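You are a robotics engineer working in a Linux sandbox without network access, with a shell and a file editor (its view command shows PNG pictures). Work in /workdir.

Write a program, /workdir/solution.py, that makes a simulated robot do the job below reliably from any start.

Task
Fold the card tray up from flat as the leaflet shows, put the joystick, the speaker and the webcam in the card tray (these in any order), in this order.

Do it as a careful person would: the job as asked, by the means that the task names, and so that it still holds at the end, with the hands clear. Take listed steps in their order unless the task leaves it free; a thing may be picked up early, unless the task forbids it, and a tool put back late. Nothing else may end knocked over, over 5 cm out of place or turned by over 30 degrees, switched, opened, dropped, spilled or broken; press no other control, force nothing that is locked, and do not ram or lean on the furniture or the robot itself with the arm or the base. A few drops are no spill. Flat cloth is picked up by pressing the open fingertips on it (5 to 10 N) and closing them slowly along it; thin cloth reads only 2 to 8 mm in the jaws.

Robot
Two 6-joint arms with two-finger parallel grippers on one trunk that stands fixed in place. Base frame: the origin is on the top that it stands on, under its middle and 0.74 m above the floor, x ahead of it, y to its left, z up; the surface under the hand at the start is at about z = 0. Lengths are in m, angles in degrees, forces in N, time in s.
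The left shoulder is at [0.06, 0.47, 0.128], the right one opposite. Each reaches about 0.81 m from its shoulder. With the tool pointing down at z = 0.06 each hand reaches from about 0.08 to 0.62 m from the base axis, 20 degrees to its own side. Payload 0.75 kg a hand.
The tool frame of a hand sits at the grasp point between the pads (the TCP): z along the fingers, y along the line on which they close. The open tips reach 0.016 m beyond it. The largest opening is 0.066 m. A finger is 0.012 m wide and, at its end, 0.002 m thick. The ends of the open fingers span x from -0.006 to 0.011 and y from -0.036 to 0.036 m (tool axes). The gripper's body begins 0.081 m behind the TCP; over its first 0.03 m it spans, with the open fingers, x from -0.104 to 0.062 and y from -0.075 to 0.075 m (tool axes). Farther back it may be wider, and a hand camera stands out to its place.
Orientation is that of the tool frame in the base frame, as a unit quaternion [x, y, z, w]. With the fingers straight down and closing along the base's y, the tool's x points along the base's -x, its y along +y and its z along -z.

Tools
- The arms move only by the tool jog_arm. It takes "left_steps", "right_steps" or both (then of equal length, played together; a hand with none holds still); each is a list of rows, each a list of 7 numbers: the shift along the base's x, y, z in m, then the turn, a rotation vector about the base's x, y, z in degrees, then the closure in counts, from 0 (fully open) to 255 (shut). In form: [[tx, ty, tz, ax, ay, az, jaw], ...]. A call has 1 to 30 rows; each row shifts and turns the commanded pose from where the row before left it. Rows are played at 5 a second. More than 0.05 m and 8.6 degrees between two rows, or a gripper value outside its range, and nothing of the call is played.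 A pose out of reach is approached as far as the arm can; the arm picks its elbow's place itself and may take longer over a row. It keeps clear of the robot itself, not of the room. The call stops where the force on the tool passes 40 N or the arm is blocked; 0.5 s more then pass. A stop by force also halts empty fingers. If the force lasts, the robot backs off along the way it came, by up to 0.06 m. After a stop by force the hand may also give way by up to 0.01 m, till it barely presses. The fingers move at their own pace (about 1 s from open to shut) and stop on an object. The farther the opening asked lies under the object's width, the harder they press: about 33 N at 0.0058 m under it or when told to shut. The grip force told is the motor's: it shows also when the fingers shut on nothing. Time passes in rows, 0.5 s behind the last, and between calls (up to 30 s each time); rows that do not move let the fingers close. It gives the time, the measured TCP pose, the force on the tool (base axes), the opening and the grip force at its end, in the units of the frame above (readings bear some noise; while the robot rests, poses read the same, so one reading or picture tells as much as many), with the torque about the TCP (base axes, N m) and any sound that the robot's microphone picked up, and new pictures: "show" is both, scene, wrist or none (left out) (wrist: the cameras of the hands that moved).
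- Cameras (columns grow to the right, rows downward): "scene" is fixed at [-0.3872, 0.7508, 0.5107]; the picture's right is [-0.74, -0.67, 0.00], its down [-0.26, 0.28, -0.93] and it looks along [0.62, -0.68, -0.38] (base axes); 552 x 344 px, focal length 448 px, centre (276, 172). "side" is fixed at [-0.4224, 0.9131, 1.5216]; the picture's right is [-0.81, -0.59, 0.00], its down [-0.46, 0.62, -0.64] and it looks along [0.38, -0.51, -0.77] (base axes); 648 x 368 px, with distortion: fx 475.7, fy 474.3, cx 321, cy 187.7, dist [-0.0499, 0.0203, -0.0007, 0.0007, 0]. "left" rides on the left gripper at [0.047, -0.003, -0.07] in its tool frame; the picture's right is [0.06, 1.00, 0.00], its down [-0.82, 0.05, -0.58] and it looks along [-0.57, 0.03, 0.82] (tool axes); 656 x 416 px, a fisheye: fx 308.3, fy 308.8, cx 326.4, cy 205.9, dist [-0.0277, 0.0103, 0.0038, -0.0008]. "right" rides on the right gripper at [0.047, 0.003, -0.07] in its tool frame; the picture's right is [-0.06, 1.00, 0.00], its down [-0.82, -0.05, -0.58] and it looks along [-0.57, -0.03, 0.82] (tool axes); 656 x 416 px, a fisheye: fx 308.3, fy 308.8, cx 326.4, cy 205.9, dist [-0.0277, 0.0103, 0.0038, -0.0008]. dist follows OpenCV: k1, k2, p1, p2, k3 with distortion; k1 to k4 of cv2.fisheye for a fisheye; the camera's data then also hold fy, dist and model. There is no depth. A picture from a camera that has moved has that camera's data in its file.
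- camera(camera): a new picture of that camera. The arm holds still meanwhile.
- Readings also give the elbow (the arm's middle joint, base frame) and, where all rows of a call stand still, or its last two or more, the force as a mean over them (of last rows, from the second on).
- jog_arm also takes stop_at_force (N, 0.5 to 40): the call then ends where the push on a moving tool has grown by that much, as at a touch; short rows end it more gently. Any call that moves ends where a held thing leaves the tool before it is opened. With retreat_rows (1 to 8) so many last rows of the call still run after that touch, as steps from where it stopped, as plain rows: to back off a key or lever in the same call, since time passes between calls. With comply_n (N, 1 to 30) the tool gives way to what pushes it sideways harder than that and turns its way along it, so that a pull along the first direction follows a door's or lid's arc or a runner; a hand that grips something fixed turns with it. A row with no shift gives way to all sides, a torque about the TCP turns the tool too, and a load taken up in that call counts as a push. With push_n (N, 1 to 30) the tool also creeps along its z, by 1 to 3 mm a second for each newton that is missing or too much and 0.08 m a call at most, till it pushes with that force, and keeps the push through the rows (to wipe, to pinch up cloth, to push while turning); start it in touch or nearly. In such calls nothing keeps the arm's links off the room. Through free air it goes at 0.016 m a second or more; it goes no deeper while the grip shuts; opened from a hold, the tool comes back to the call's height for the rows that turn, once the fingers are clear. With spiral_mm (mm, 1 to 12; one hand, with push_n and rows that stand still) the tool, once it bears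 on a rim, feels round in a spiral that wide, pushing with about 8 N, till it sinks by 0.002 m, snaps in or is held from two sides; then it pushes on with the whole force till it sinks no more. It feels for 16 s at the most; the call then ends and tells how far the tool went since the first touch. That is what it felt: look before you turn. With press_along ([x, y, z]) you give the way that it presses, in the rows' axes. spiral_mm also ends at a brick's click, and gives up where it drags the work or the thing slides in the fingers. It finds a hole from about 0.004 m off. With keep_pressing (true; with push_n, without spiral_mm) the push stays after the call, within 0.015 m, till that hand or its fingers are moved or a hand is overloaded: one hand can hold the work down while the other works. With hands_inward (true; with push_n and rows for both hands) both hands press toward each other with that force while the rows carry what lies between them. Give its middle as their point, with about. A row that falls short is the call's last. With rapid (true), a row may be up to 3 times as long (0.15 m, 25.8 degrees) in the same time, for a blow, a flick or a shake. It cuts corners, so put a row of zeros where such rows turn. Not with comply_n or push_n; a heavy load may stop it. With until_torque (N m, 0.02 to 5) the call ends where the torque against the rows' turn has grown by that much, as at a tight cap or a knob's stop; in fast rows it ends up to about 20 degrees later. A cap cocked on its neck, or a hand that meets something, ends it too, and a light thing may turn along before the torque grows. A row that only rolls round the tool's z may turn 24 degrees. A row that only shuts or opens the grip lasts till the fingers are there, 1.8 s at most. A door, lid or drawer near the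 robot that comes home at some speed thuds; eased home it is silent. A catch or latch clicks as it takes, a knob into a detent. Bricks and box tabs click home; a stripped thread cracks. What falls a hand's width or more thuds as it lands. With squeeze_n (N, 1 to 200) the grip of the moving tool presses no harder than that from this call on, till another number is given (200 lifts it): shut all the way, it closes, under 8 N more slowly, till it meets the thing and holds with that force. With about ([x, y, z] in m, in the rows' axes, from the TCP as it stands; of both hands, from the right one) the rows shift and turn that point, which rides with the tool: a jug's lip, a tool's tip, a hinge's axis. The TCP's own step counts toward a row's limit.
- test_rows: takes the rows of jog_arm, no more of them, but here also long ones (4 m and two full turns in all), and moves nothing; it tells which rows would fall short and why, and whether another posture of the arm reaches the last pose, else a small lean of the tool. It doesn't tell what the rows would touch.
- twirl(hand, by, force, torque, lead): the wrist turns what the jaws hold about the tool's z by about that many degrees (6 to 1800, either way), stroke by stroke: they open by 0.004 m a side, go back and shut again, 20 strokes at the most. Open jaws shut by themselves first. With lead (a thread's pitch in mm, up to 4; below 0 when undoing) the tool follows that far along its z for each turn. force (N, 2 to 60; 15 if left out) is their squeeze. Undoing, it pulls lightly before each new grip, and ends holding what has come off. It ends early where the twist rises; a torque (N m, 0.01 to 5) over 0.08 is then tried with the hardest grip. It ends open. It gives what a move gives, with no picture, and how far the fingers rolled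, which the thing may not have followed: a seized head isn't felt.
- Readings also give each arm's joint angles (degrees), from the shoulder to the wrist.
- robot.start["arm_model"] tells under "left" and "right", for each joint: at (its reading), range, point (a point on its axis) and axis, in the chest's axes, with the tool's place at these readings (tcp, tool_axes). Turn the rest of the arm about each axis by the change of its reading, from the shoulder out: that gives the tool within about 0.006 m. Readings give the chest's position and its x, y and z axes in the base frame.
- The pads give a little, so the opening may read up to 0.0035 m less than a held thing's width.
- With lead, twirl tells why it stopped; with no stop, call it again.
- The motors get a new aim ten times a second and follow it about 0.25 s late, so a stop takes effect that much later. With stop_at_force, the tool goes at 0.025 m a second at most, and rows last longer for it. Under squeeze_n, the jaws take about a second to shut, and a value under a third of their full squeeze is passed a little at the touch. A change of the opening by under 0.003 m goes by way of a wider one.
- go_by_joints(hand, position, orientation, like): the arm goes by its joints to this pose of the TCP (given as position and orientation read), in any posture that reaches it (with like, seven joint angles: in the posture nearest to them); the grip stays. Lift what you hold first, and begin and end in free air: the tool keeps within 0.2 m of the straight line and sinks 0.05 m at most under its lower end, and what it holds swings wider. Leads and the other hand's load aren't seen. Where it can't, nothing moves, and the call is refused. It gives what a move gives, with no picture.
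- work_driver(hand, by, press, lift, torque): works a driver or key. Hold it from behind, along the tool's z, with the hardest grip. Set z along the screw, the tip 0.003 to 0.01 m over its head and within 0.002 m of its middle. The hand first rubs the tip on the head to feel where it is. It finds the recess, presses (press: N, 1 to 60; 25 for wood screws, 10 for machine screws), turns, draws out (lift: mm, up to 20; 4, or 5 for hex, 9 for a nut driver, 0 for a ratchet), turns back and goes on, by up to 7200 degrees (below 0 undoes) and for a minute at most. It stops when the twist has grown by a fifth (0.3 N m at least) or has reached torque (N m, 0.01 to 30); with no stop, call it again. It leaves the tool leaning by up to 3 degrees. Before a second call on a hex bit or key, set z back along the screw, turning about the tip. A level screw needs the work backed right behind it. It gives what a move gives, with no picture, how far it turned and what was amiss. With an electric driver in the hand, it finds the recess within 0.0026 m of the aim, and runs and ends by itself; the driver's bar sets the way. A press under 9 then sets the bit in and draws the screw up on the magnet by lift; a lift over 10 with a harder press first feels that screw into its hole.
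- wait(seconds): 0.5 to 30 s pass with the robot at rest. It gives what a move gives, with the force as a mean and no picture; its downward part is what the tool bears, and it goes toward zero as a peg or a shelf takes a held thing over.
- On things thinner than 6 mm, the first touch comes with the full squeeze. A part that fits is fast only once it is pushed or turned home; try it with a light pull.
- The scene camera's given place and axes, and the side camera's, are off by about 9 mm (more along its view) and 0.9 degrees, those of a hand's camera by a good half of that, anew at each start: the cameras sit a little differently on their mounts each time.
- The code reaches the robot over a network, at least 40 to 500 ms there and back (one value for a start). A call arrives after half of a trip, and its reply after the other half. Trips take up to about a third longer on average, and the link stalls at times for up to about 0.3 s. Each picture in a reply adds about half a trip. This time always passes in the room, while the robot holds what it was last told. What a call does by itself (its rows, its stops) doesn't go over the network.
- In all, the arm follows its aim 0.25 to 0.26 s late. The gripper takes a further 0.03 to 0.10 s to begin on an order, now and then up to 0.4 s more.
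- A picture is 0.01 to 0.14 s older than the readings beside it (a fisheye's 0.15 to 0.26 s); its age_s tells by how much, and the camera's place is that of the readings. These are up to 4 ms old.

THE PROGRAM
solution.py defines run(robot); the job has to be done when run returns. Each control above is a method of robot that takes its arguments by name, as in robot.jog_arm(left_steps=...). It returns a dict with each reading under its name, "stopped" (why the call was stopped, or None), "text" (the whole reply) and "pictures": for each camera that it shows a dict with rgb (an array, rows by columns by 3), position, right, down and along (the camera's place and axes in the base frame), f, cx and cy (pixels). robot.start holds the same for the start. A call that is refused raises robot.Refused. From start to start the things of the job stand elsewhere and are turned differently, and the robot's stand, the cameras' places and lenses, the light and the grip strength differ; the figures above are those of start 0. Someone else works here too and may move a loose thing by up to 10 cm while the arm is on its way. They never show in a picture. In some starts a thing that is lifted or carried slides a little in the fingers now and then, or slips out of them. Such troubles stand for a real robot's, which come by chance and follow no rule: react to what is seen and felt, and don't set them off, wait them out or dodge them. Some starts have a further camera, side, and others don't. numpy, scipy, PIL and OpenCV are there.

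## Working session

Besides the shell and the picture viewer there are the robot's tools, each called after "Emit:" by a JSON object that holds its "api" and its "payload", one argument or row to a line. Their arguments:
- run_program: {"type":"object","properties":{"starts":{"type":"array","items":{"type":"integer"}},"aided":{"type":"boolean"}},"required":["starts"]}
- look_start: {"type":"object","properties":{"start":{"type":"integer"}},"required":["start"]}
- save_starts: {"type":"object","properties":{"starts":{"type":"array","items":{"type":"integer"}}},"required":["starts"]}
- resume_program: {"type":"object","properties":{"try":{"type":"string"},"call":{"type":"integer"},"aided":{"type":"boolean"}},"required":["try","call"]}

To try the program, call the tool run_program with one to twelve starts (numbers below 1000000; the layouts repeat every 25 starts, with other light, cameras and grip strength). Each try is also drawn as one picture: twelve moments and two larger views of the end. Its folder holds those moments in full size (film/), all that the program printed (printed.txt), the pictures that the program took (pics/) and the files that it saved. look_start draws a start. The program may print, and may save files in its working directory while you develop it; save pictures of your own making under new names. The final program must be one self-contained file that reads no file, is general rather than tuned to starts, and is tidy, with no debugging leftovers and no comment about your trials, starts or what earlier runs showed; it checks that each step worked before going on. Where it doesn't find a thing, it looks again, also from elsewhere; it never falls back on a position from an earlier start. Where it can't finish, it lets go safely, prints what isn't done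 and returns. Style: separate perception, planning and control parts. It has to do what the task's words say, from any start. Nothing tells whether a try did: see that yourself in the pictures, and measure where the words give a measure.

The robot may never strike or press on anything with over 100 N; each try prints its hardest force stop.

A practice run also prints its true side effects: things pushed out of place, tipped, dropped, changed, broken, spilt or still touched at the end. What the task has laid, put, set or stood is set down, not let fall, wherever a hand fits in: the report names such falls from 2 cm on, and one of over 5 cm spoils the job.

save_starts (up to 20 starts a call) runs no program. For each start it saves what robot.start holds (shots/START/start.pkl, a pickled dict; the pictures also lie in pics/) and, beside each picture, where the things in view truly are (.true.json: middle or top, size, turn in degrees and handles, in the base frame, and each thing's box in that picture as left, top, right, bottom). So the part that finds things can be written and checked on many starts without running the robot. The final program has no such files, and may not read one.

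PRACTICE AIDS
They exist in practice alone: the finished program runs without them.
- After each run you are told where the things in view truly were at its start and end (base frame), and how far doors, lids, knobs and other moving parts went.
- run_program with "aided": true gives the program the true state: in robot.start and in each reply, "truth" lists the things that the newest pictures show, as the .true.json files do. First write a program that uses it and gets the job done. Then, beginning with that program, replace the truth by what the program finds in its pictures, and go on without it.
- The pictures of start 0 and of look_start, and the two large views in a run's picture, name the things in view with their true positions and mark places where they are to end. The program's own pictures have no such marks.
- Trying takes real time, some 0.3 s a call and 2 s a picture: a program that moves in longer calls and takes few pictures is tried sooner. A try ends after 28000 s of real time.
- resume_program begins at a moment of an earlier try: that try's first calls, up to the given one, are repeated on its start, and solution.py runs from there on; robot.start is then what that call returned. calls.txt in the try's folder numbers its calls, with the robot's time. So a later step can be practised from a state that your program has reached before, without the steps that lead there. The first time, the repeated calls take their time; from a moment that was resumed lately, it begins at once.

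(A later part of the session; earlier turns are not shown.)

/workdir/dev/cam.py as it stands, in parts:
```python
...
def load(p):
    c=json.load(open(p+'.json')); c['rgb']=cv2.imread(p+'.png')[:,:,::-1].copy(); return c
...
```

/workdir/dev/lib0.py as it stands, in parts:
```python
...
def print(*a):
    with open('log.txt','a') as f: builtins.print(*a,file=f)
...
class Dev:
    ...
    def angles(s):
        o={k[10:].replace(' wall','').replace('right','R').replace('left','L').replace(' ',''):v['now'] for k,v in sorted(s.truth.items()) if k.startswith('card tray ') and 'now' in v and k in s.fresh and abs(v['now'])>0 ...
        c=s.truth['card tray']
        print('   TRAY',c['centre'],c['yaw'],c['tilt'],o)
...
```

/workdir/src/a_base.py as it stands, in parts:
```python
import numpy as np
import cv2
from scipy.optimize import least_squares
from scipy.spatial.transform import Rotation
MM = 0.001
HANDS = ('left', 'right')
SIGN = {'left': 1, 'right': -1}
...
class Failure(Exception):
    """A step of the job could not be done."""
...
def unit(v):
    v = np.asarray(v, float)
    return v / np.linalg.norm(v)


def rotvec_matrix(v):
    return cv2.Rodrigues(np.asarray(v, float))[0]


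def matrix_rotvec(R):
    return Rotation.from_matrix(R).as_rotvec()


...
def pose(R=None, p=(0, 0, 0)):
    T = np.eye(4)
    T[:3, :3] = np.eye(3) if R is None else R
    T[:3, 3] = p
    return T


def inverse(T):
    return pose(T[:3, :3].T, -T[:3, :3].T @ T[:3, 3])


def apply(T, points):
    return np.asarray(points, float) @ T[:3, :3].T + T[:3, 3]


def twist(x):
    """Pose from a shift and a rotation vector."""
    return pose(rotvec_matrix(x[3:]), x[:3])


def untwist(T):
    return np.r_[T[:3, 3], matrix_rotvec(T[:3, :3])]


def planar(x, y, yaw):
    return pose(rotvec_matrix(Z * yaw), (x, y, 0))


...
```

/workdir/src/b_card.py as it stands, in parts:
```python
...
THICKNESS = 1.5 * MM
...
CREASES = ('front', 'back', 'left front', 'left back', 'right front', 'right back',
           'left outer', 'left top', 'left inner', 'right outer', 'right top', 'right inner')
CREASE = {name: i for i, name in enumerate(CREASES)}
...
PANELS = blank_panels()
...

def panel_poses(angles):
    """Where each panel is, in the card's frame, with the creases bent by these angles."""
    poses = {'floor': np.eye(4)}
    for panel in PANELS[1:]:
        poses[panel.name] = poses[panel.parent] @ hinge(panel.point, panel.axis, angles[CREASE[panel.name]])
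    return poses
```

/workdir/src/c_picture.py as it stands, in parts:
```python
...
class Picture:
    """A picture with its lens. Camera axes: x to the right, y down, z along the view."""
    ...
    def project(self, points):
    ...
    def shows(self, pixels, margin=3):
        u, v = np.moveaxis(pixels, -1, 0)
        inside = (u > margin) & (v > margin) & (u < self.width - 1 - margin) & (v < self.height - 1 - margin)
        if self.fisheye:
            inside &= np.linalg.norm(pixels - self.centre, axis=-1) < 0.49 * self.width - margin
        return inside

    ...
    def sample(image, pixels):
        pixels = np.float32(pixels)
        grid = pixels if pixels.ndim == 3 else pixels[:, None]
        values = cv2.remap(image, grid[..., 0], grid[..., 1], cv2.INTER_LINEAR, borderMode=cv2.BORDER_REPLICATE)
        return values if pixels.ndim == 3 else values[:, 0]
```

View /workdir/tmp/a.png

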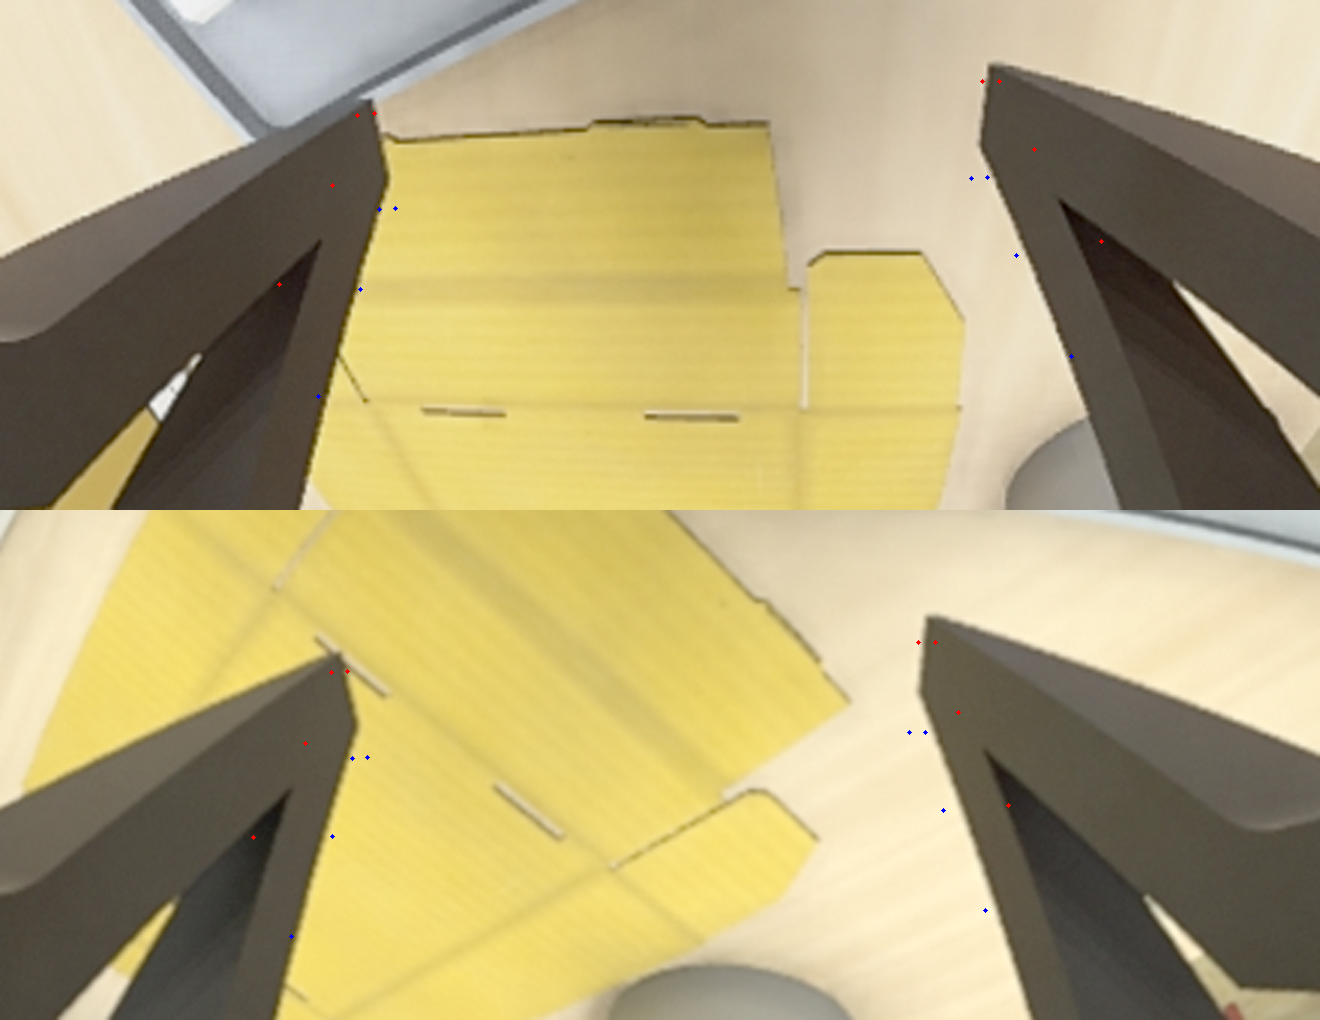

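```bash
cd /workdir; cat > tmp/fing2.py <<'E'
import sys,pickle,time
for f in ('src/a_base.py','src/b_card.py','src/c_picture.py'): exec(open(f).read())
np.set_printoptions(precision=2,suppress=True,linewidth=200,floatmode='fixed',sign=' ')
S=14;out=[]
for run,h,m in (('012_start12','right',[-3.8,4.0,-1.2,-.54,.25,.15]),('012_start5','right',[1.85,1.8,-7.7,0.08,.44,-.37]),('012_start12','left',[-1.4,1.7,-2.1,.15,-.24,.03]),('012_start5','left',[-1.7,-.3,-1.3,.71,-.11,.3])):
    am,tr,L=pickle.load(open(f'runs/{run}/id.pkl','rb')); L=[x for x in L if x['h']==h]; Ms=[]
    for l in L:
        r=l['rep']; Tm=pose(Rotation.from_quat(r[h+'_orientation']).as_matrix(),r[h+'_position']); Ms.append(untwist(inverse(Tm)@Picture(l['pic']).told_pose))
    M=twist(np.mean(Ms,0)); print(h,M[:3].round(4).tolist(),np.std(Ms,0)*1e3); M=M@twist(np.r_[np.array(m[:3])*1e-3,np.radians(m[3:])])
    rgb=np.median([l['pic']['rgb'] for l in L],0).astype(np.float32); pic=Picture(l['pic']); w=r[h+'_grip_width']
    xs,zs=np.meshgrid(np.arange(-10*S,13*S)/S,np.arange(-20*S,21*S)[::-1]/S); row=[]
    for sg in(-1,1):
        px=pic.project(apply(inverse(M),np.stack([xs*1e-3,xs*0+sg*w/2,zs*1e-3],-1))); im=(255*(pic.sample(rgb,px)/255)**.6).astype(np.uint8)[:,:,::-1].copy()
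        for x in(-5,0,5,10): cv2.line(im,((x+10)*S,0),((x+10)*S,999),(0,0,255) if x==0 else (255,120,0))
        for z in(-10,0,10,16): cv2.line(im,(0,(21-z)*S),(999,(21-z)*S),(0,0,255) if z in(0,16) else (255,120,0))
        row.append(im)
    out.append(np.hstack(row))
cv2.imwrite('tmp/a.png',np.vstack([np.hstack(out[:2]),np.hstack(out[2:])]))
E
python3 tmp/fing2.py
```

```text
right [[-0.0594, -0.8173, -0.5731, 0.047], [0.9982, -0.0485, -0.0343, 0.0027], [0.0002, -0.5741, 0.8188, -0.0697]] [ 0.22  0.25  0.21  1.16  0.85  0.95]
right [[-0.0604, -0.8166, -0.574, 0.0472], [0.9982, -0.0499, -0.0341, 0.0023], [-0.0008, -0.575, 0.8182, -0.0698]] [ 0.35  0.16  0.26  0.82  0.97  0.84]
left [[0.0598, -0.8161, -0.5748, 0.0479], [0.9982, 0.0488, 0.0346, -0.0037], [-0.0001, -0.5759, 0.8175, -0.071]] [ 0.51  0.49  0.35  0.85  1.07  0.84]
left [[0.0595, -0.8168, -0.5738, 0.0484], [0.9982, 0.0491, 0.0337, -0.0023], [0.0006, -0.5748, 0.8183, -0.0713]] [ 0.57  0.79  0.36  1.09  0.92  0.71]
```

View /workdir/tmp/a.png

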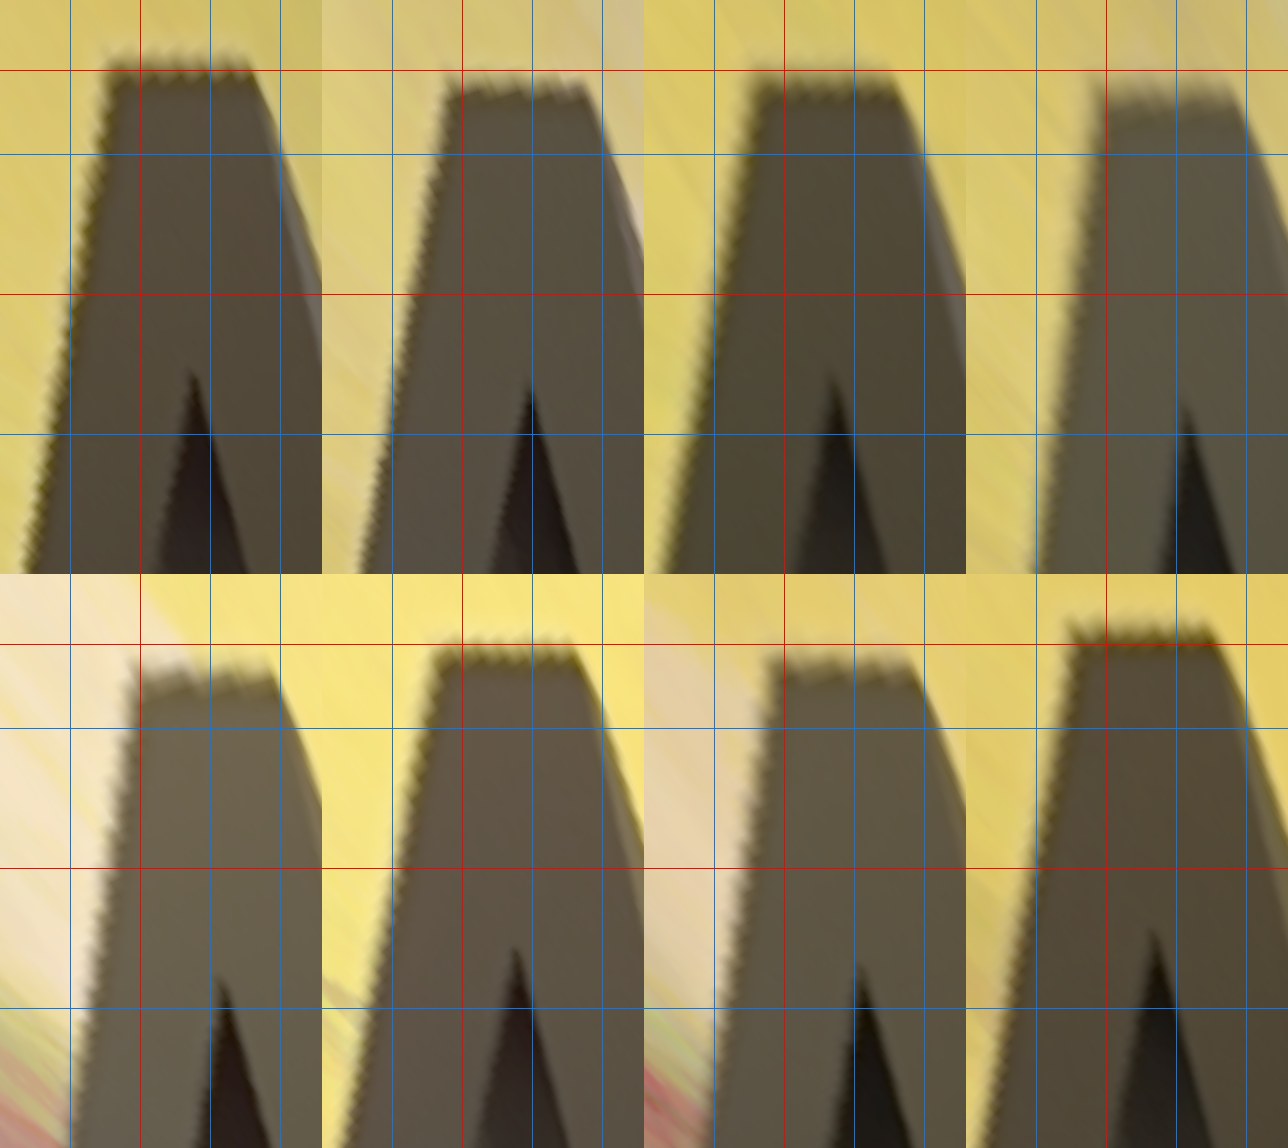

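```bash
cd /workdir; python3 - <<'E'
import pickle,numpy as np
for s in range(0,25,4):
    d=pickle.load(open(f'shots/{s}/start.pkl','rb')); print(s,d['chest position'],d['arm_model']['left']['point'][1],d['arm_model']['right']['point'][1],d['left_position'],d['right_position'],[k for k in d['pictures']])
print([k for k in d if not k.startswith(('left_','right_'))], d['pictures']['left'].keys())
E
cat > src/b2_arm.py <<'E'

# ---------------------------------------------------------------------------
# The arms: waist, shoulder, elbow, forearm roll, wrist pitch, wrist roll
# ---------------------------------------------------------------------------

UPPER_ARM = np.array([0.06, 0, 0.3])
FOREARM = 0.3
WRIST_TO_TCP = 0.2
JOINT_RANGE = np.radians([[-175, -104, 2, -175, -105, -175], [175, 70, 178, 175, 126, 175]])
FULL_OPENING = 0.066
TIP = np.array([3.5 * MM, 0, 15.6 * MM])    # middle of the end of the shut fingers, in the tool frame
TIP_HALF_WIDTH = 5 * MM


def forward(shoulder, q):
    """Tool pose and Jacobian at these joint angles."""
    waist = rotvec_matrix(Z * q[0])
    upper = waist @ rotvec_matrix(Y * q[1])
    fore = upper @ rotvec_matrix(Y * (q[2] - np.pi / 2))
    rolled = fore @ rotvec_matrix(X * q[3])
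    pitched = rolled @ rotvec_matrix(Y * q[4])
    flange = pitched @ rotvec_matrix(X * q[5])
    elbow = shoulder + upper @ UPPER_ARM
    wrist = elbow + fore[:, 0] * FOREARM
    tcp = wrist + flange[:, 0] * WRIST_TO_TCP
    axes = np.array([Z, waist[:, 1], waist[:, 1], fore[:, 0], rolled[:, 1], flange[:, 0]])
    levers = tcp - np.array([shoulder, shoulder, elbow, wrist, wrist, wrist])
    R = np.column_stack([-flange[:, 2], flange[:, 1], flange[:, 0]])
    return pose(R, tcp), np.hstack([np.cross(axes, levers), axes]).T


def pose_error(goal, T):
    return np.r_[goal[:3, 3] - T[:3, 3], matrix_rotvec(goal[:3, :3] @ T[:3, :3].T)]


def solve_joints(shoulder, goal, q):
    """The joint angles near q that put the tool at the goal."""
    for _ in range(40):
        T, J = forward(shoulder, q)
        error = pose_error(goal, T)
        if np.abs(error).max() < 1e-5:
            return q
        step = np.linalg.solve(J.T @ J + 1e-6 * np.eye(6), J.T @ error)
        q = q + step * min(1, 0.4 / np.abs(step).max())
    raise Failure('a pose is out of reach')


def fingertip(side=0, opening=0.0):
    """The end of one finger's inner face (side +1 or -1 along the tool's y), in the tool frame."""
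    return TIP + Y * side * opening / 2


def tool_at(point, R, tip=TIP):
    """The tool pose that puts a point of the tool at a place."""
    return pose(R, np.asarray(point, float) - R @ tip)

E
cat > src/d_fit.py <<'E'

# ---------------------------------------------------------------------------
# Perception: the card
# ---------------------------------------------------------------------------

YELLOW = 0.48


@dataclass
class Card:
    """Where the card lies and how far its creases are bent (degrees)."""
    place: np.ndarray
    angles: np.ndarray = field(default_factory=lambda: np.zeros(len(CREASES)))

    @property
    def frame(self):
        return planar(*self.place)

    def angle(self, crease):
        return self.angles[CREASE[crease]]

    def bent(self, angles):
        card = Card(self.place.copy(), self.angles.copy())
        for crease, angle in angles.items():
            card.angles[CREASE[crease]] = angle
        return card


@dataclass
class View:
    """A picture with the pose of its camera and the joint readings of the arm that carries it."""
    picture: Picture
    camera: np.ndarray
    hand: str
    joints: np.ndarray
    opening: float


@dataclass
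class Edges:
    """Points on the card's outline as one camera should see them."""
    panels: np.ndarray
    points: np.ndarray
    outward: np.ndarray
    pixels: np.ndarray
    normals: np.ndarray

    def __getitem__(self, which):
        return Edges(*(values[which] for values in vars(self).values()))

    def __len__(self):
        return len(self.panels)


def image_normals(picture, points, along, outward):
    """Pixels of points on an edge (camera frame) and the edge's outward normals in the picture."""
    pixels = picture.project(points)
    tangents = picture.project(points + along * 1e-4) - pixels
    normals = np.c_[tangents[:, 1], -tangents[:, 0]] / (np.linalg.norm(tangents, axis=1, keepdims=True) + 1e-12)
    away = picture.project(points + outward * 1e-4) - pixels
    return pixels, normals * np.sign((normals * away).sum(axis=1))[:, None]


def outline(picture, camera, card):
    """The edges of the card that stand against something other than card."""
    to_camera = inverse(camera)
    poses = {name: card.frame @ T for name, T in panel_poses(card.angles).items()}
    covered = np.zeros((picture.height, picture.width), np.uint8)
    parts = []
    for index, panel in enumerate(PANELS):
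        T = poses[panel.name]
        face = Z * THICKNESS / 2 * np.sign(apply(inverse(T), camera[:3, 3])[2] - THICKNESS / 2)
        cv2.fillPoly(covered, [np.int32(picture.project(apply(to_camera @ T, panel.rim + face)) * 8)], 1, shift=3)
        points, outward = apply(T, panel.marks + face), panel.normals @ T[:3, :3].T
        seen = image_normals(picture, apply(to_camera, points), np.cross(T[:3, 2], outward) @ camera[:3, :3],
                             outward @ camera[:3, :3])
        parts.append((np.full(len(points), index), points, outward, *seen))
    edges = Edges(*map(np.concatenate, zip(*parts)))
    clear = picture.shows(edges.pixels)
    for gap in (2.5, 6):
        clear &= picture.sample(np.float32(covered), edges.pixels + edges.normals * gap) < 0.3
    return edges[clear]


def profiles(edges_pixels, normals, reach):
    steps = np.arange(-reach - 3, reach + 3.01, 0.5)
    return steps, edges_pixels[:, None] + normals[:, None] * steps[None, :, None]


def nearest_step(steps, values, candidates):
    """Per profile: whether it has a candidate, and the exact place of the falling step nearest to its middle."""
    inner = np.arange(6, len(steps) - 7)
    rows = np.arange(len(values))
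    best = np.where(candidates, np.abs(steps[inner]), np.inf).argmin(axis=1)
    found, at = candidates[rows, best], inner[best]
    window = values[rows[:, None], at[:, None] + np.arange(-5, 7)]
    share = np.clip((window - window[:, -1:]) / (window[:, :1] - window[:, -1:] + 1e-6), 0, 1)
    return found, steps[at - 5] - 0.25 + 0.5 * share.sum(axis=1)


def find_outline(picture, edges, reach):
    """How far along its normal each edge point lies from where yellow ends in the picture."""
    steps, lines = profiles(edges.pixels, edges.normals, reach)
    yellow, light = picture.sample(picture.yellowness, lines), picture.sample(picture.brightness, lines)
    shown = picture.shows(lines, 1)
    i = np.arange(6, len(steps) - 7)
    ends = ((yellow[:, i] >= YELLOW) & (yellow[:, i + 1] < YELLOW)
            & (yellow[:, i - 5] > YELLOW + 0.05) & (yellow[:, i + 6] < YELLOW - 0.05)
            & (light[:, i + 6] > 0.65 * light[:, i - 5]) & (light[:, i - 5] > 45)
            & shown[:, i - 5] & shown[:, i + 6])
    return nearest_step(steps, yellow, ends)


def search_card(view, card, span, turns):
    """The place within span of the present one where the card's outline best fits the yellow in a view."""
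    picture = view.picture
    evidence = np.where(picture.yellowness > YELLOW, 1, -1) * (picture.brightness > 70)
    evidence = cv2.GaussianBlur(np.float32(evidence), (0, 0), 3)
    whole = copy.copy(picture)
    whole.shows = lambda pixels: np.ones(len(pixels), bool)
    edges = outline(whole, view.camera, card)[::3]
    probes = apply(inverse(card.frame), np.vstack([edges.points - edges.outward * 12 * MM,
                                                   edges.points + edges.outward * 12 * MM]))
    weights = np.repeat([1.0, -1.0], len(edges))
    ticks = np.arange(-span, span + 1e-6, 8 * MM)
    shifts = np.array([(x, y, 0) for x in ticks for y in ticks])
    best = (-np.inf, card.place)
    for yaw in card.place[2] + np.radians(np.arange(-turns, turns + 1, 5)):
        points = apply(planar(*card.place[:2], yaw), probes) + shifts[:, None]
        pixels = picture.project(apply(inverse(view.camera), points))
        scores = (picture.sample(evidence, pixels) * picture.shows(pixels)) @ weights
        k = scores.argmax()
        if scores[k] > best[0]:
            best = (scores[k], np.r_[card.place[:2] + shifts[k, :2], yaw])
    return Card(best[1], card.angles.copy())


@dataclass
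class Fit:
    card: Card
    cameras: list
    matches: list
    spread: np.ndarray
    expected: int

    @property
    def matched(self):
        return sum(len(edges) for edges in self.matches)


def edge_jacobian(picture, camera, card, edges):
    """How edge points move along their normals with the card's place and angles, and with the camera's pose."""
    local = apply(inverse(camera), edges.points)
    slope = np.stack([((picture.project(local + axis * 1e-5) - edges.pixels) * edges.normals).sum(axis=1) / 1e-5
                      for axis in (X, Y, Z)], axis=1)
    pull = slope @ camera[:3, :3].T
    by_card = np.zeros((len(edges), 3 + len(CREASES)))
    by_card[:, :2] = pull[:, :2]
    by_card[:, 2] = np.cross(edges.points - card.frame[:3, 3], pull)[:, 2]
    poses = panel_poses(card.angles)
    for panel in PANELS[1:]:
        T = card.frame @ poses[panel.name]
        moment = np.cross(edges.points - apply(T, panel.point), pull) @ (T[:3, :3] @ panel.axis)
        by_card[:, 3 + CREASE[panel.name]] = np.radians(moment) * np.isin(edges.panels, CARRIED[panel.name])
    return by_card, -np.hstack([slope, np.cross(local, slope)])


def fit_card(views, prior, card_spread, camera_spread, reaches=(16, 10, 6, 4, 3)):
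    """Fits the card's place and angles, and a small correction of each camera, to the edges in some views."""
    size = len(card_spread)
    stiffness = np.diag(np.concatenate([card_spread] + [camera_spread] * len(views)) ** -2.0)
    x = np.zeros(len(stiffness))
    for reach in reaches:
        card = Card(prior.place + x[:3], prior.angles + x[3:size])
        rows, gaps, matches, expected = [], [], [], 0
        for k, view in enumerate(views):
            own = slice(size + 6 * k, size + 6 * k + 6)
            camera = view.camera @ twist(x[own])
            edges = outline(view.picture, camera, card)
            expected += len(edges)
            found, gap = find_outline(view.picture, edges, reach) if len(edges) else (np.zeros(0, bool), np.zeros(0))
            edges, gap = edges[found], gap[found]
            J = np.zeros((len(edges), len(x)))
            J[:, :size], J[:, own] = edge_jacobian(view.picture, camera, card, edges)
            edges.pixels = edges.pixels + edges.normals * gap[:, None]
            edges.points = apply(inverse(card.frame), edges.points)
            rows.append(J), gaps.append(gap), matches.append(edges)
        J, gap = np.vstack(rows), np.concatenate(gaps)
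        step = np.zeros(len(x))
        for scale in np.geomspace(reach, max(0.6, reach / 6), 6):
            weights = 1 / (1 + ((gap - J @ step) / scale) ** 2) / max(1.0, reach / 6) ** 2
            information = J.T @ (J * weights[:, None]) + stiffness
            step = np.linalg.solve(information, J.T @ (weights * gap) - stiffness @ x)
        x = x + step
    good = np.split(np.abs(gap - J @ step) < 1.2, np.cumsum([len(edges) for edges in matches])[:-1])
    return Fit(Card(prior.place + x[:3], prior.angles + x[3:size]),
               [view.camera @ twist(d) for view, d in zip(views, x[size:].reshape(-1, 6))],
               [edges[keep] for edges, keep in zip(matches, good)],
               np.sqrt(np.diag(np.linalg.inv(information))[:size]), expected)


# ---------------------------------------------------------------------------
# Perception: where the fingers and the hand cameras truly are
# ---------------------------------------------------------------------------

MOUNT_SPREAD = np.array([4 * MM] * 3 + [np.radians(0.6)] * 3)
OFFSET_SPREAD = np.radians([1, 0.7, 0.7, 2.5, 2, 2.5])


def finger_outline(opening):
    """Points on the edges of the fingers' inner faces, with the edges' directions and normals (tool frame)."""
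    stretches = [((-0.5, 15.6), (7.3, 15.6), 8), ((-7.8, -25), (-2.0, 13), 10), ((9.1, 14), (10.6, 10.5), 3)]
    points, along = [], []
    for side in (-1, 1):
        for a, b, count in stretches:
            a, b = (np.array([x * MM, side * opening / 2, z * MM]) for x, z in (a, b))
            points += list(np.linspace(a, b, count))
            along += [unit(b - a)] * count
    return np.array(points), np.array(along), np.cross(along, Y)


def find_fingers(views, mount):
    """Where the edges of the open fingers lie in the pictures of a hand's camera."""
    picture = views[0].picture
    light = np.max([view.picture.brightness / np.percentile(view.picture.brightness, 75) for view in views], axis=0)
    points, along, outward = finger_outline(views[0].opening)
    x = np.zeros(6)
    for reach in (40, 25, 12, 6, 3):
        M = inverse(mount @ twist(x))
        pixels, normals = image_normals(picture, apply(M, points), along @ M[:3, :3].T, outward @ M[:3, :3].T)
        steps, lines = profiles(pixels, normals, reach)
        dark = -picture.sample(np.float32(light), lines)
        i = np.arange(6, len(steps) - 7)
        found, gap = nearest_step(steps, dark, (dark[:, i] >= -0.6) & (dark[:, i + 1] < -0.6))
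        seen = points[found], (pixels + normals * gap[:, None])[found], normals[found]

        def misfit(d):
            return np.r_[edge_gaps(picture, mount @ twist(d), *seen), d / MOUNT_SPREAD]

        x = least_squares(misfit, x, loss='soft_l1', f_scale=max(1, reach / 6), x_scale=MOUNT_SPREAD).x
    return seen, mount @ twist(x)


def edge_gaps(picture, camera, points, pixels, normals):
    return ((picture.project(apply(inverse(camera), points)) - pixels) * normals).sum(axis=1)


def calibrate(arms, sightings, place):
    """Joint offsets and camera mounts from views of the flat card, and the card's place."""
    fingers = {hand: find_fingers([view for view, _ in sightings if view.hand == hand], arm.told_mount)
               for hand, arm in arms.items()}
    spread = np.r_[OFFSET_SPREAD, MOUNT_SPREAD]
    spread = np.r_[spread, spread, 0.05, 0.05, 0.2]

    def unpack(x):
        own = {hand: x[12 * k:12 * k + 12] for k, hand in enumerate(HANDS)}
        return {hand: (v[:6], arms[hand].told_mount @ twist(v[6:])) for hand, v in own.items()}, place + x[24:]

    def misfit(x):
        models, card_place = unpack(x)
        gaps = [x / spread]
        for view, edges in sightings:
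            offsets, mount = models[view.hand]
            camera = forward(arms[view.hand].shoulder, view.joints + offsets)[0] @ mount
            gaps.append(edge_gaps(view.picture, inverse(planar(*card_place)) @ camera,
                                  edges.points, edges.pixels, edges.normals) / 2)
        for hand, (seen, _) in fingers.items():
            picture = next(view.picture for view, _ in sightings if view.hand == hand)
            gaps.append(edge_gaps(picture, models[hand][1], *seen) / 0.5)
        return np.concatenate(gaps)

    result = least_squares(misfit, np.zeros(27), x_scale=spread, method='lm')
    result = least_squares(misfit, result.x, x_scale=spread, loss='soft_l1', max_nfev=8)
    return (*unpack(result.x), np.median(np.abs(result.fun[27:])) * 2)

E
python3 - <<'E'
s=open('src/a_base.py').read()
s=s.replace("import numpy as np\nimport cv2\n","import copy\nfrom dataclasses import dataclass, field\n\nimport cv2\nimport numpy as np\n")
open('src/a_base.py','w').write(s)
s=open('src/b_card.py').read()
a=s.index("SLOTS = "); b=s.index("\n\ndef panel_poses")
s=s[:a]+'''CARRIED = {panel.name: [index] for index, panel in enumerate(PANELS)}
for _panel in PANELS[:0:-1]:
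    CARRIED[_panel.parent] += CARRIED[_panel.name]
'''+s[b:]
open('src/b_card.py','w').write(s)
E
cat > src/e_rig.py <<'E'

# ---------------------------------------------------------------------------
# Control: moving soft arms to true poses
# ---------------------------------------------------------------------------

JOINT_FRICTION = np.radians([0.33, 0.38, 0.42, 0.15, 0.12, 0.25])    # lag behind the command
JOINT_SAG = np.radians([0, -0.8, -0.13, 0, -0.35, 0])
JOINT_STIFFNESS = np.array([115, 290, 250, 30, 50, 15.0])            # N m per radian
ROW_TIME = 0.2


@dataclass
class Step:
    """A stretch of a hand's way. What is left out stays as it was, save the push."""
    pose: np.ndarray = None
    opening: float = None
    push: np.ndarray = None
    speed: float = 0.18
    rows: int = 1


class Arm:
    def __init__(self, hand, start):
        self.hand = hand
        self.shoulder = np.array(start['arm_model'][hand]['point'][1]) + start['chest position']
        self.offsets = np.zeros(6)
        self.read(start)
        self.told_mount = inverse(self.read_pose) @ Picture(start['pictures'][hand]).told_pose
        self.mount = self.told_mount
        self.command = self.read_pose
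        self.aim = self.tool
        self.opening = FULL_OPENING
        self.push = np.zeros(3)
        self.heading = np.zeros(6)
        self.sag = JOINT_SAG.copy()

    def read(self, reply):
        hand = self.hand
        self.read_pose = pose(Rotation.from_quat(reply[f'{hand}_orientation']).as_matrix(), reply[f'{hand}_position'])
        q = np.radians(reply[f'{hand}_joint angles'])[[0, 1, 3, 4, 5, 6]]
        q[[0, 3, 5]] *= -SIGN[hand]
        try:
            self.joints = solve_joints(self.shoulder, self.read_pose, q)
        except Failure:
            self.joints = q
        self.width = reply[f'{hand}_grip_width']
        self.grip = reply[f'{hand}_grasp_force']
        self.force = np.array(reply[f'{hand}_ft_force'])

    @property
    def tool(self):
        return forward(self.shoulder, self.joints + self.offsets)[0]

    def learn_sag(self):
        """In free air, what the joints lag beyond their friction is sag."""
        lag = solve_joints(self.shoulder, self.command, self.joints) - self.joints
        self.sag = lag - JOINT_FRICTION * self.heading

    def rows_for(self, steps):
        """Rows that lead through the steps, each ahead of its aim by the joints' sag, friction and load."""
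        rows = []
        q = solve_joints(self.shoulder, self.aim, self.joints + self.offsets)
        for step in steps:
            start, goal = self.aim, self.aim if step.pose is None else step.pose
            push = np.zeros(3) if step.push is None else step.push
            self.opening = self.opening if step.opening is None else step.opening
            way = pose_error(goal, start)
            pace = min(1.0, step.speed / 0.12)
            count = max(step.rows, int(np.ceil(np.linalg.norm(way[:3]) / (step.speed * ROW_TIME) - 1e-6)),
                        int(np.ceil(np.degrees(np.linalg.norm(way[3:])) / (2 + 4.5 * pace) - 1e-6)))
            for share in np.arange(1, count + 1) / count:
                aim = pose(rotvec_matrix(way[3:] * share) @ start[:3, :3], start[:3, 3] + way[:3] * share)
                q, before = solve_joints(self.shoulder, aim, q), q
                self.heading = np.clip(self.heading + (q - before) / np.radians(0.03), -1, 1)
                force = self.push + (push - self.push) * share
                torques = forward(self.shoulder, q)[1].T @ np.r_[force, np.cross(aim[:3, :3] @ TIP, force)]
                lead = self.sag + JOINT_FRICTION * self.heading + torques / JOINT_STIFFNESS
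                rows += self.rows_to(forward(self.shoulder, q - self.offsets + lead)[0])
            self.aim, self.push = goal, push
        return rows

    def rows_to(self, command):
        way = pose_error(command, self.command)
        way[3:] = np.degrees(way[3:])
        count = int(max(np.linalg.norm(way[:3]) / 0.049, np.linalg.norm(way[3:]) / 8.5)) + 1
        self.command = command
        return [(way / count).tolist() + [self.closure]] * count

    @property
    def closure(self):
        return int(round(255 * (1 - self.opening / FULL_OPENING)))


class Rig:
    """The robot, moved by true tool poses."""

    def __init__(self, robot):
        self.robot = robot
        self.arms = {hand: Arm(hand, robot.start) for hand in HANDS}
        self.reply = robot.start
        self.sounds = []

    def take(self, reply):
        self.reply = reply
        for arm in self.arms.values():
            arm.read(reply)
        return reply

    def anchor(self, hand, goal):
        """Goes by the joints, which leaves the commanded pose known."""
        arm = self.arms[hand]
        before = arm.joints
        self.take(self.robot.go_by_joints(hand=hand, position=goal[:3, 3].tolist(),
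                                          orientation=Rotation.from_matrix(goal[:3, :3]).as_quat().tolist()))
        arm.command, arm.aim, arm.heading = goal, arm.tool, np.sign(arm.joints - before)

    def move(self, ways, squeeze=None, rest=0, show=False):
        """Plays each hand's steps, together. Returns whether they ran to their end."""
        rows = {hand: self.arms[hand].rows_for(steps) for hand, steps in ways.items()}
        count = max(map(len, rows.values())) + rest
        for hand, own in rows.items():
            own += [[0] * 6 + [self.arms[hand].closure]] * (count - len(own))
        for first in range(0, count, 30):
            call = {f'{hand}_steps': own[first:first + 30] for hand, own in rows.items()}
            if squeeze:
                call['squeeze_n'] = squeeze
            if show and first + 30 >= count:
                call['show'] = 'wrist'
            reply = self.take(self.robot.jog_arm(**call))
            if reply['stopped'] or 'out of reach' in reply['text']:
                for hand in rows:
                    arm = self.arms[hand]
                    arm.command, arm.aim, arm.push = arm.read_pose, arm.tool, np.zeros(3)
                return False
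        return True

    def settle(self, hands, tolerance=0.8 * MM, tries=3):
        """Corrects free hands until they stand at their aims."""
        for _ in range(tries):
            ways = {}
            for hand in hands:
                arm = self.arms[hand]
                arm.learn_sag()
                error = pose_error(arm.aim, arm.tool)
                if np.linalg.norm(error[:3]) > tolerance or np.linalg.norm(error[3:]) > tolerance / 0.1:
                    ways[hand] = [Step(arm.aim)]
                    arm.aim = arm.tool
            if not ways:
                return
            self.move(ways, rest=1)

    def view(self, hand, fresh=False):
        """The picture that came with the last move, or a new one."""
        if fresh or hand not in self.reply.get('pictures', {}):
            self.take(self.robot.camera(camera=hand))
        arm = self.arms[hand]
        return View(Picture(self.reply['pictures'][hand]), arm.tool @ arm.mount, hand, arm.joints, arm.width)

E
cat > tmp/cal4.py <<'E'
import sys,pickle,time
for f in ('a_base','b_card','b2_arm','c_picture','d_fit','e_rig'): exec(open(f'src/{f}.py').read())
np.set_printoptions(precision=2,suppress=True,linewidth=200,floatmode='fixed',sign=' ')
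for run,s in (('012_start12',12),('012_start5',5)):
    am,tr,L=pickle.load(open(f'runs/{run}/id.pkl','rb')); st=pickle.load(open(f'shots/{s}/start.pkl','rb')); arms={h:Arm(h,st) for h in HANDS}; V=[]
    for l in L:
        a=arms[l['h']]; a.read(l['rep']); V.append(View(Picture(l['pic']),a.tool@a.mount,a.hand,a.joints,a.width))
    t=time.time(); card=search_card(V[32],Card(np.array([0.2,0,0.])),0.16,45); print(card.place,tr[0]['centre'],tr[0]['yaw'],time.time()-t)
    S=[]
    for v in V[::2]:
        f=fit_card([v],card,np.full(15,1e-6),np.r_[[.02]*3,[.08]*3],(45,30,16,8,4,3)); S.append((v,f.matches[0]))
    print([len(e) for v,e in S])
    for sub in (S,S[::3],S[1::3]):
        t=time.time(); m,place,res=calibrate(arms,sub,card.place)
        for h in HANDS: x=untwist(inverse(arms[h].told_mount)@m[h][1]); print(h,np.degrees(m[h][0]),x[:3]*1e3,np.degrees(x[3:]))
        print(place*[1e3,1e3,57.3],res,time.time()-t)
E
python3 tmp/cal4.py
```

```text
0 [0.0002, 0.0001, 0.1279] [0.06, 0.47, 0.0] [0.06, -0.47, 0.0] [0.3951, 0.4713, 0.2327] [0.3028, -0.4181, 0.2382] ['scene', 'right', 'left', 'side']
4 [-0.0, -0.0001, 0.1279] [0.06, 0.47, 0.0] [0.06, -0.47, 0.0] [0.3485, 0.0484, 0.2023] [0.3543, -0.3422, 0.2973] ['scene', 'right', 'left', 'side']
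8 [0.0, -0.0, 0.1282] [0.06, 0.47, 0.0] [0.06, -0.47, 0.0] [0.2868, -0.0065, 0.2021] [0.3607, -0.3315, 0.238] ['scene', 'right', 'left', 'side']
12 [0.0001, 0.0, 0.128] [0.06, 0.47, 0.0] [0.06, -0.47, 0.0] [0.3957, 0.4716, 0.2634] [0.3651, -0.4042, 0.2698] ['scene', 'right', 'left', 'side']
16 [0.0001, -0.0001, 0.1279] [0.06, 0.47, 0.0] [0.06, -0.47, 0.0] [0.2869, -0.0115, 0.2019] [0.2919, -0.3341, 0.2884] ['scene', 'right', 'left', 'side']
20 [-0.0002, 0.0001, 0.1279] [0.06, 0.47, 0.0] [0.06, -0.47, 0.0] [0.2869, -0.003, 0.2026] [0.3563, -0.4288, 0.3017] ['scene', 'right', 'left', 'side']
24 [0.0001, 0.0001, 0.1279] [0.06, 0.47, 0.0] [0.06, -0.47, 0.0] [0.2875, 0.0096, 0.2025] [0.3688, -0.3842, 0.3086] ['scene', 'right', 'left', 'side']
['stopped', 'text', 'time', 'chest position', 'chest axes', 'pictures', 'arm_model'] dict_keys(['position', 'right', 'down', 'along', 'f', 'cx', 'cy', 'fy', 'dist', 'model', 'age_s', 'rgb'])
[ 0.18  0.04  0.00] [0.182, 0.06, 0.001] -87.0 0.9500494003295898
[141, 121, 160, 112, 96, 122, 147, 126, 100, 162, 130, 193, 124, 115, 161, 95, 183, 194, 136, 165, 148, 157, 181, 184, 112, 138, 115, 144, 141, 129, 133, 176]
left [ 0.86  0.23  0.04 -2.22 -1.08  1.49] [-3.34  2.23 -1.81] [ 0.07  0.09 -0.59]
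right [ 0.43  0.57 -0.55 -1.52 -0.25 -1.43] [-4.26  3.57 -1.55] [-0.64  0.13  0.37]
[ 185.66   58.25    3.15] 0.28028297055390416 3.1293601989746094
left [ 0.78  0.18  0.08 -2.23 -1.12  1.39] [-3.18  2.14 -1.76] [ 0.04  0.01 -0.58]
right [ 0.52  0.37 -0.30 -1.55 -0.37 -1.38] [-4.34  3.54 -1.48] [-0.64  0.18  0.37]
[ 184.88   57.74    3.18] 0.28863529371551705 1.189145565032959
left [ 0.89  0.10  0.16 -2.14 -1.10  1.48] [-3.31  2.30 -1.71] [ 0.15  0.08 -0.57]
right [ 0.44  0.71 -0.69 -1.53 -0.20 -1.46] [-4.09  3.45 -1.59] [-0.70  0.04  0.37]
[ 185.93   58.86    3.12] 0.21974929554177725 1.404160499572754
[ 0.18  0.07 -0.09] [0.165, 0.062, 0.001] -90.0 0.8798313140869141
[142, 121, 157, 110, 100, 115, 151, 142, 100, 159, 129, 197, 129, 124, 160, 89, 186, 189, 138, 165, 145, 144, 184, 189, 100, 149, 125, 129, 132, 125, 131, 170]
left [-1.00  0.61 -0.39  2.40 -0.90  2.10] [-2.63 -1.67 -3.03] [ 0.56  0.02 -0.13]
right [-0.53  0.31  0.01 -0.00  0.42 -4.49] [ 1.68  0.73 -7.51] [-0.00  0.02  0.45]
[166.89  62.56  -0.33] 0.27716600263907687 3.2720882892608643
left [-0.99  0.43 -0.15  2.33 -0.95  1.97] [-2.37 -1.73 -3.28] [ 0.48 -0.12 -0.13]
right [-0.43  0.56 -0.27 -0.01  0.58 -4.55] [ 1.51  0.44 -7.55] [-0.16  0.10  0.45]
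[165.87  63.63  -0.22] 0.24210365878945164 1.3334324359893799
left [-0.94  0.75 -0.55  2.48 -0.88  2.10] [-2.38 -1.69 -3.22] [ 0.54 -0.11 -0.12]
right [-0.65  0.18  0.14  0.03  0.33 -4.47] [ 1.52  0.93 -7.53] [ 0.13  0.10  0.41]
[167.67  61.96  -0.36] 0.2516972946735109 1.4877655506134033
```

```bash
cd /workdir
ls runs/013_start12/film | head -20; python3 - <<'E'
import cv2,glob,numpy as np
fs=sorted(glob.glob('/workdir/runs/013_start12/film/*'))
ims=[cv2.imread(f) for f in fs]; print([i.shape for i in ims])
o=[cv2.resize(ims[k],(660,412)) for k in (2,4,5,7,9,10)]
cv2.imwrite('/workdir/tmp/a.png',np.vstack([np.hstack(o[k:k+2]) for k in (0,2,4)]))
E
```

```text
00_0s.png
01_19s.png
02_45s.png
03_62s.png
04_82s.png
05_110s.png
06_131s.png
07_166s.png
08_197s.png
09_234s.png
10_294s.png
11_331s.png
[(400, 640, 3), (400, 640, 3), (400, 640, 3), (400, 640, 3), (400, 640, 3), (400, 640, 3), (400, 640, 3), (400, 640, 3), (400, 640, 3), (400, 640, 3), (400, 640, 3), (400, 640, 3)]
```

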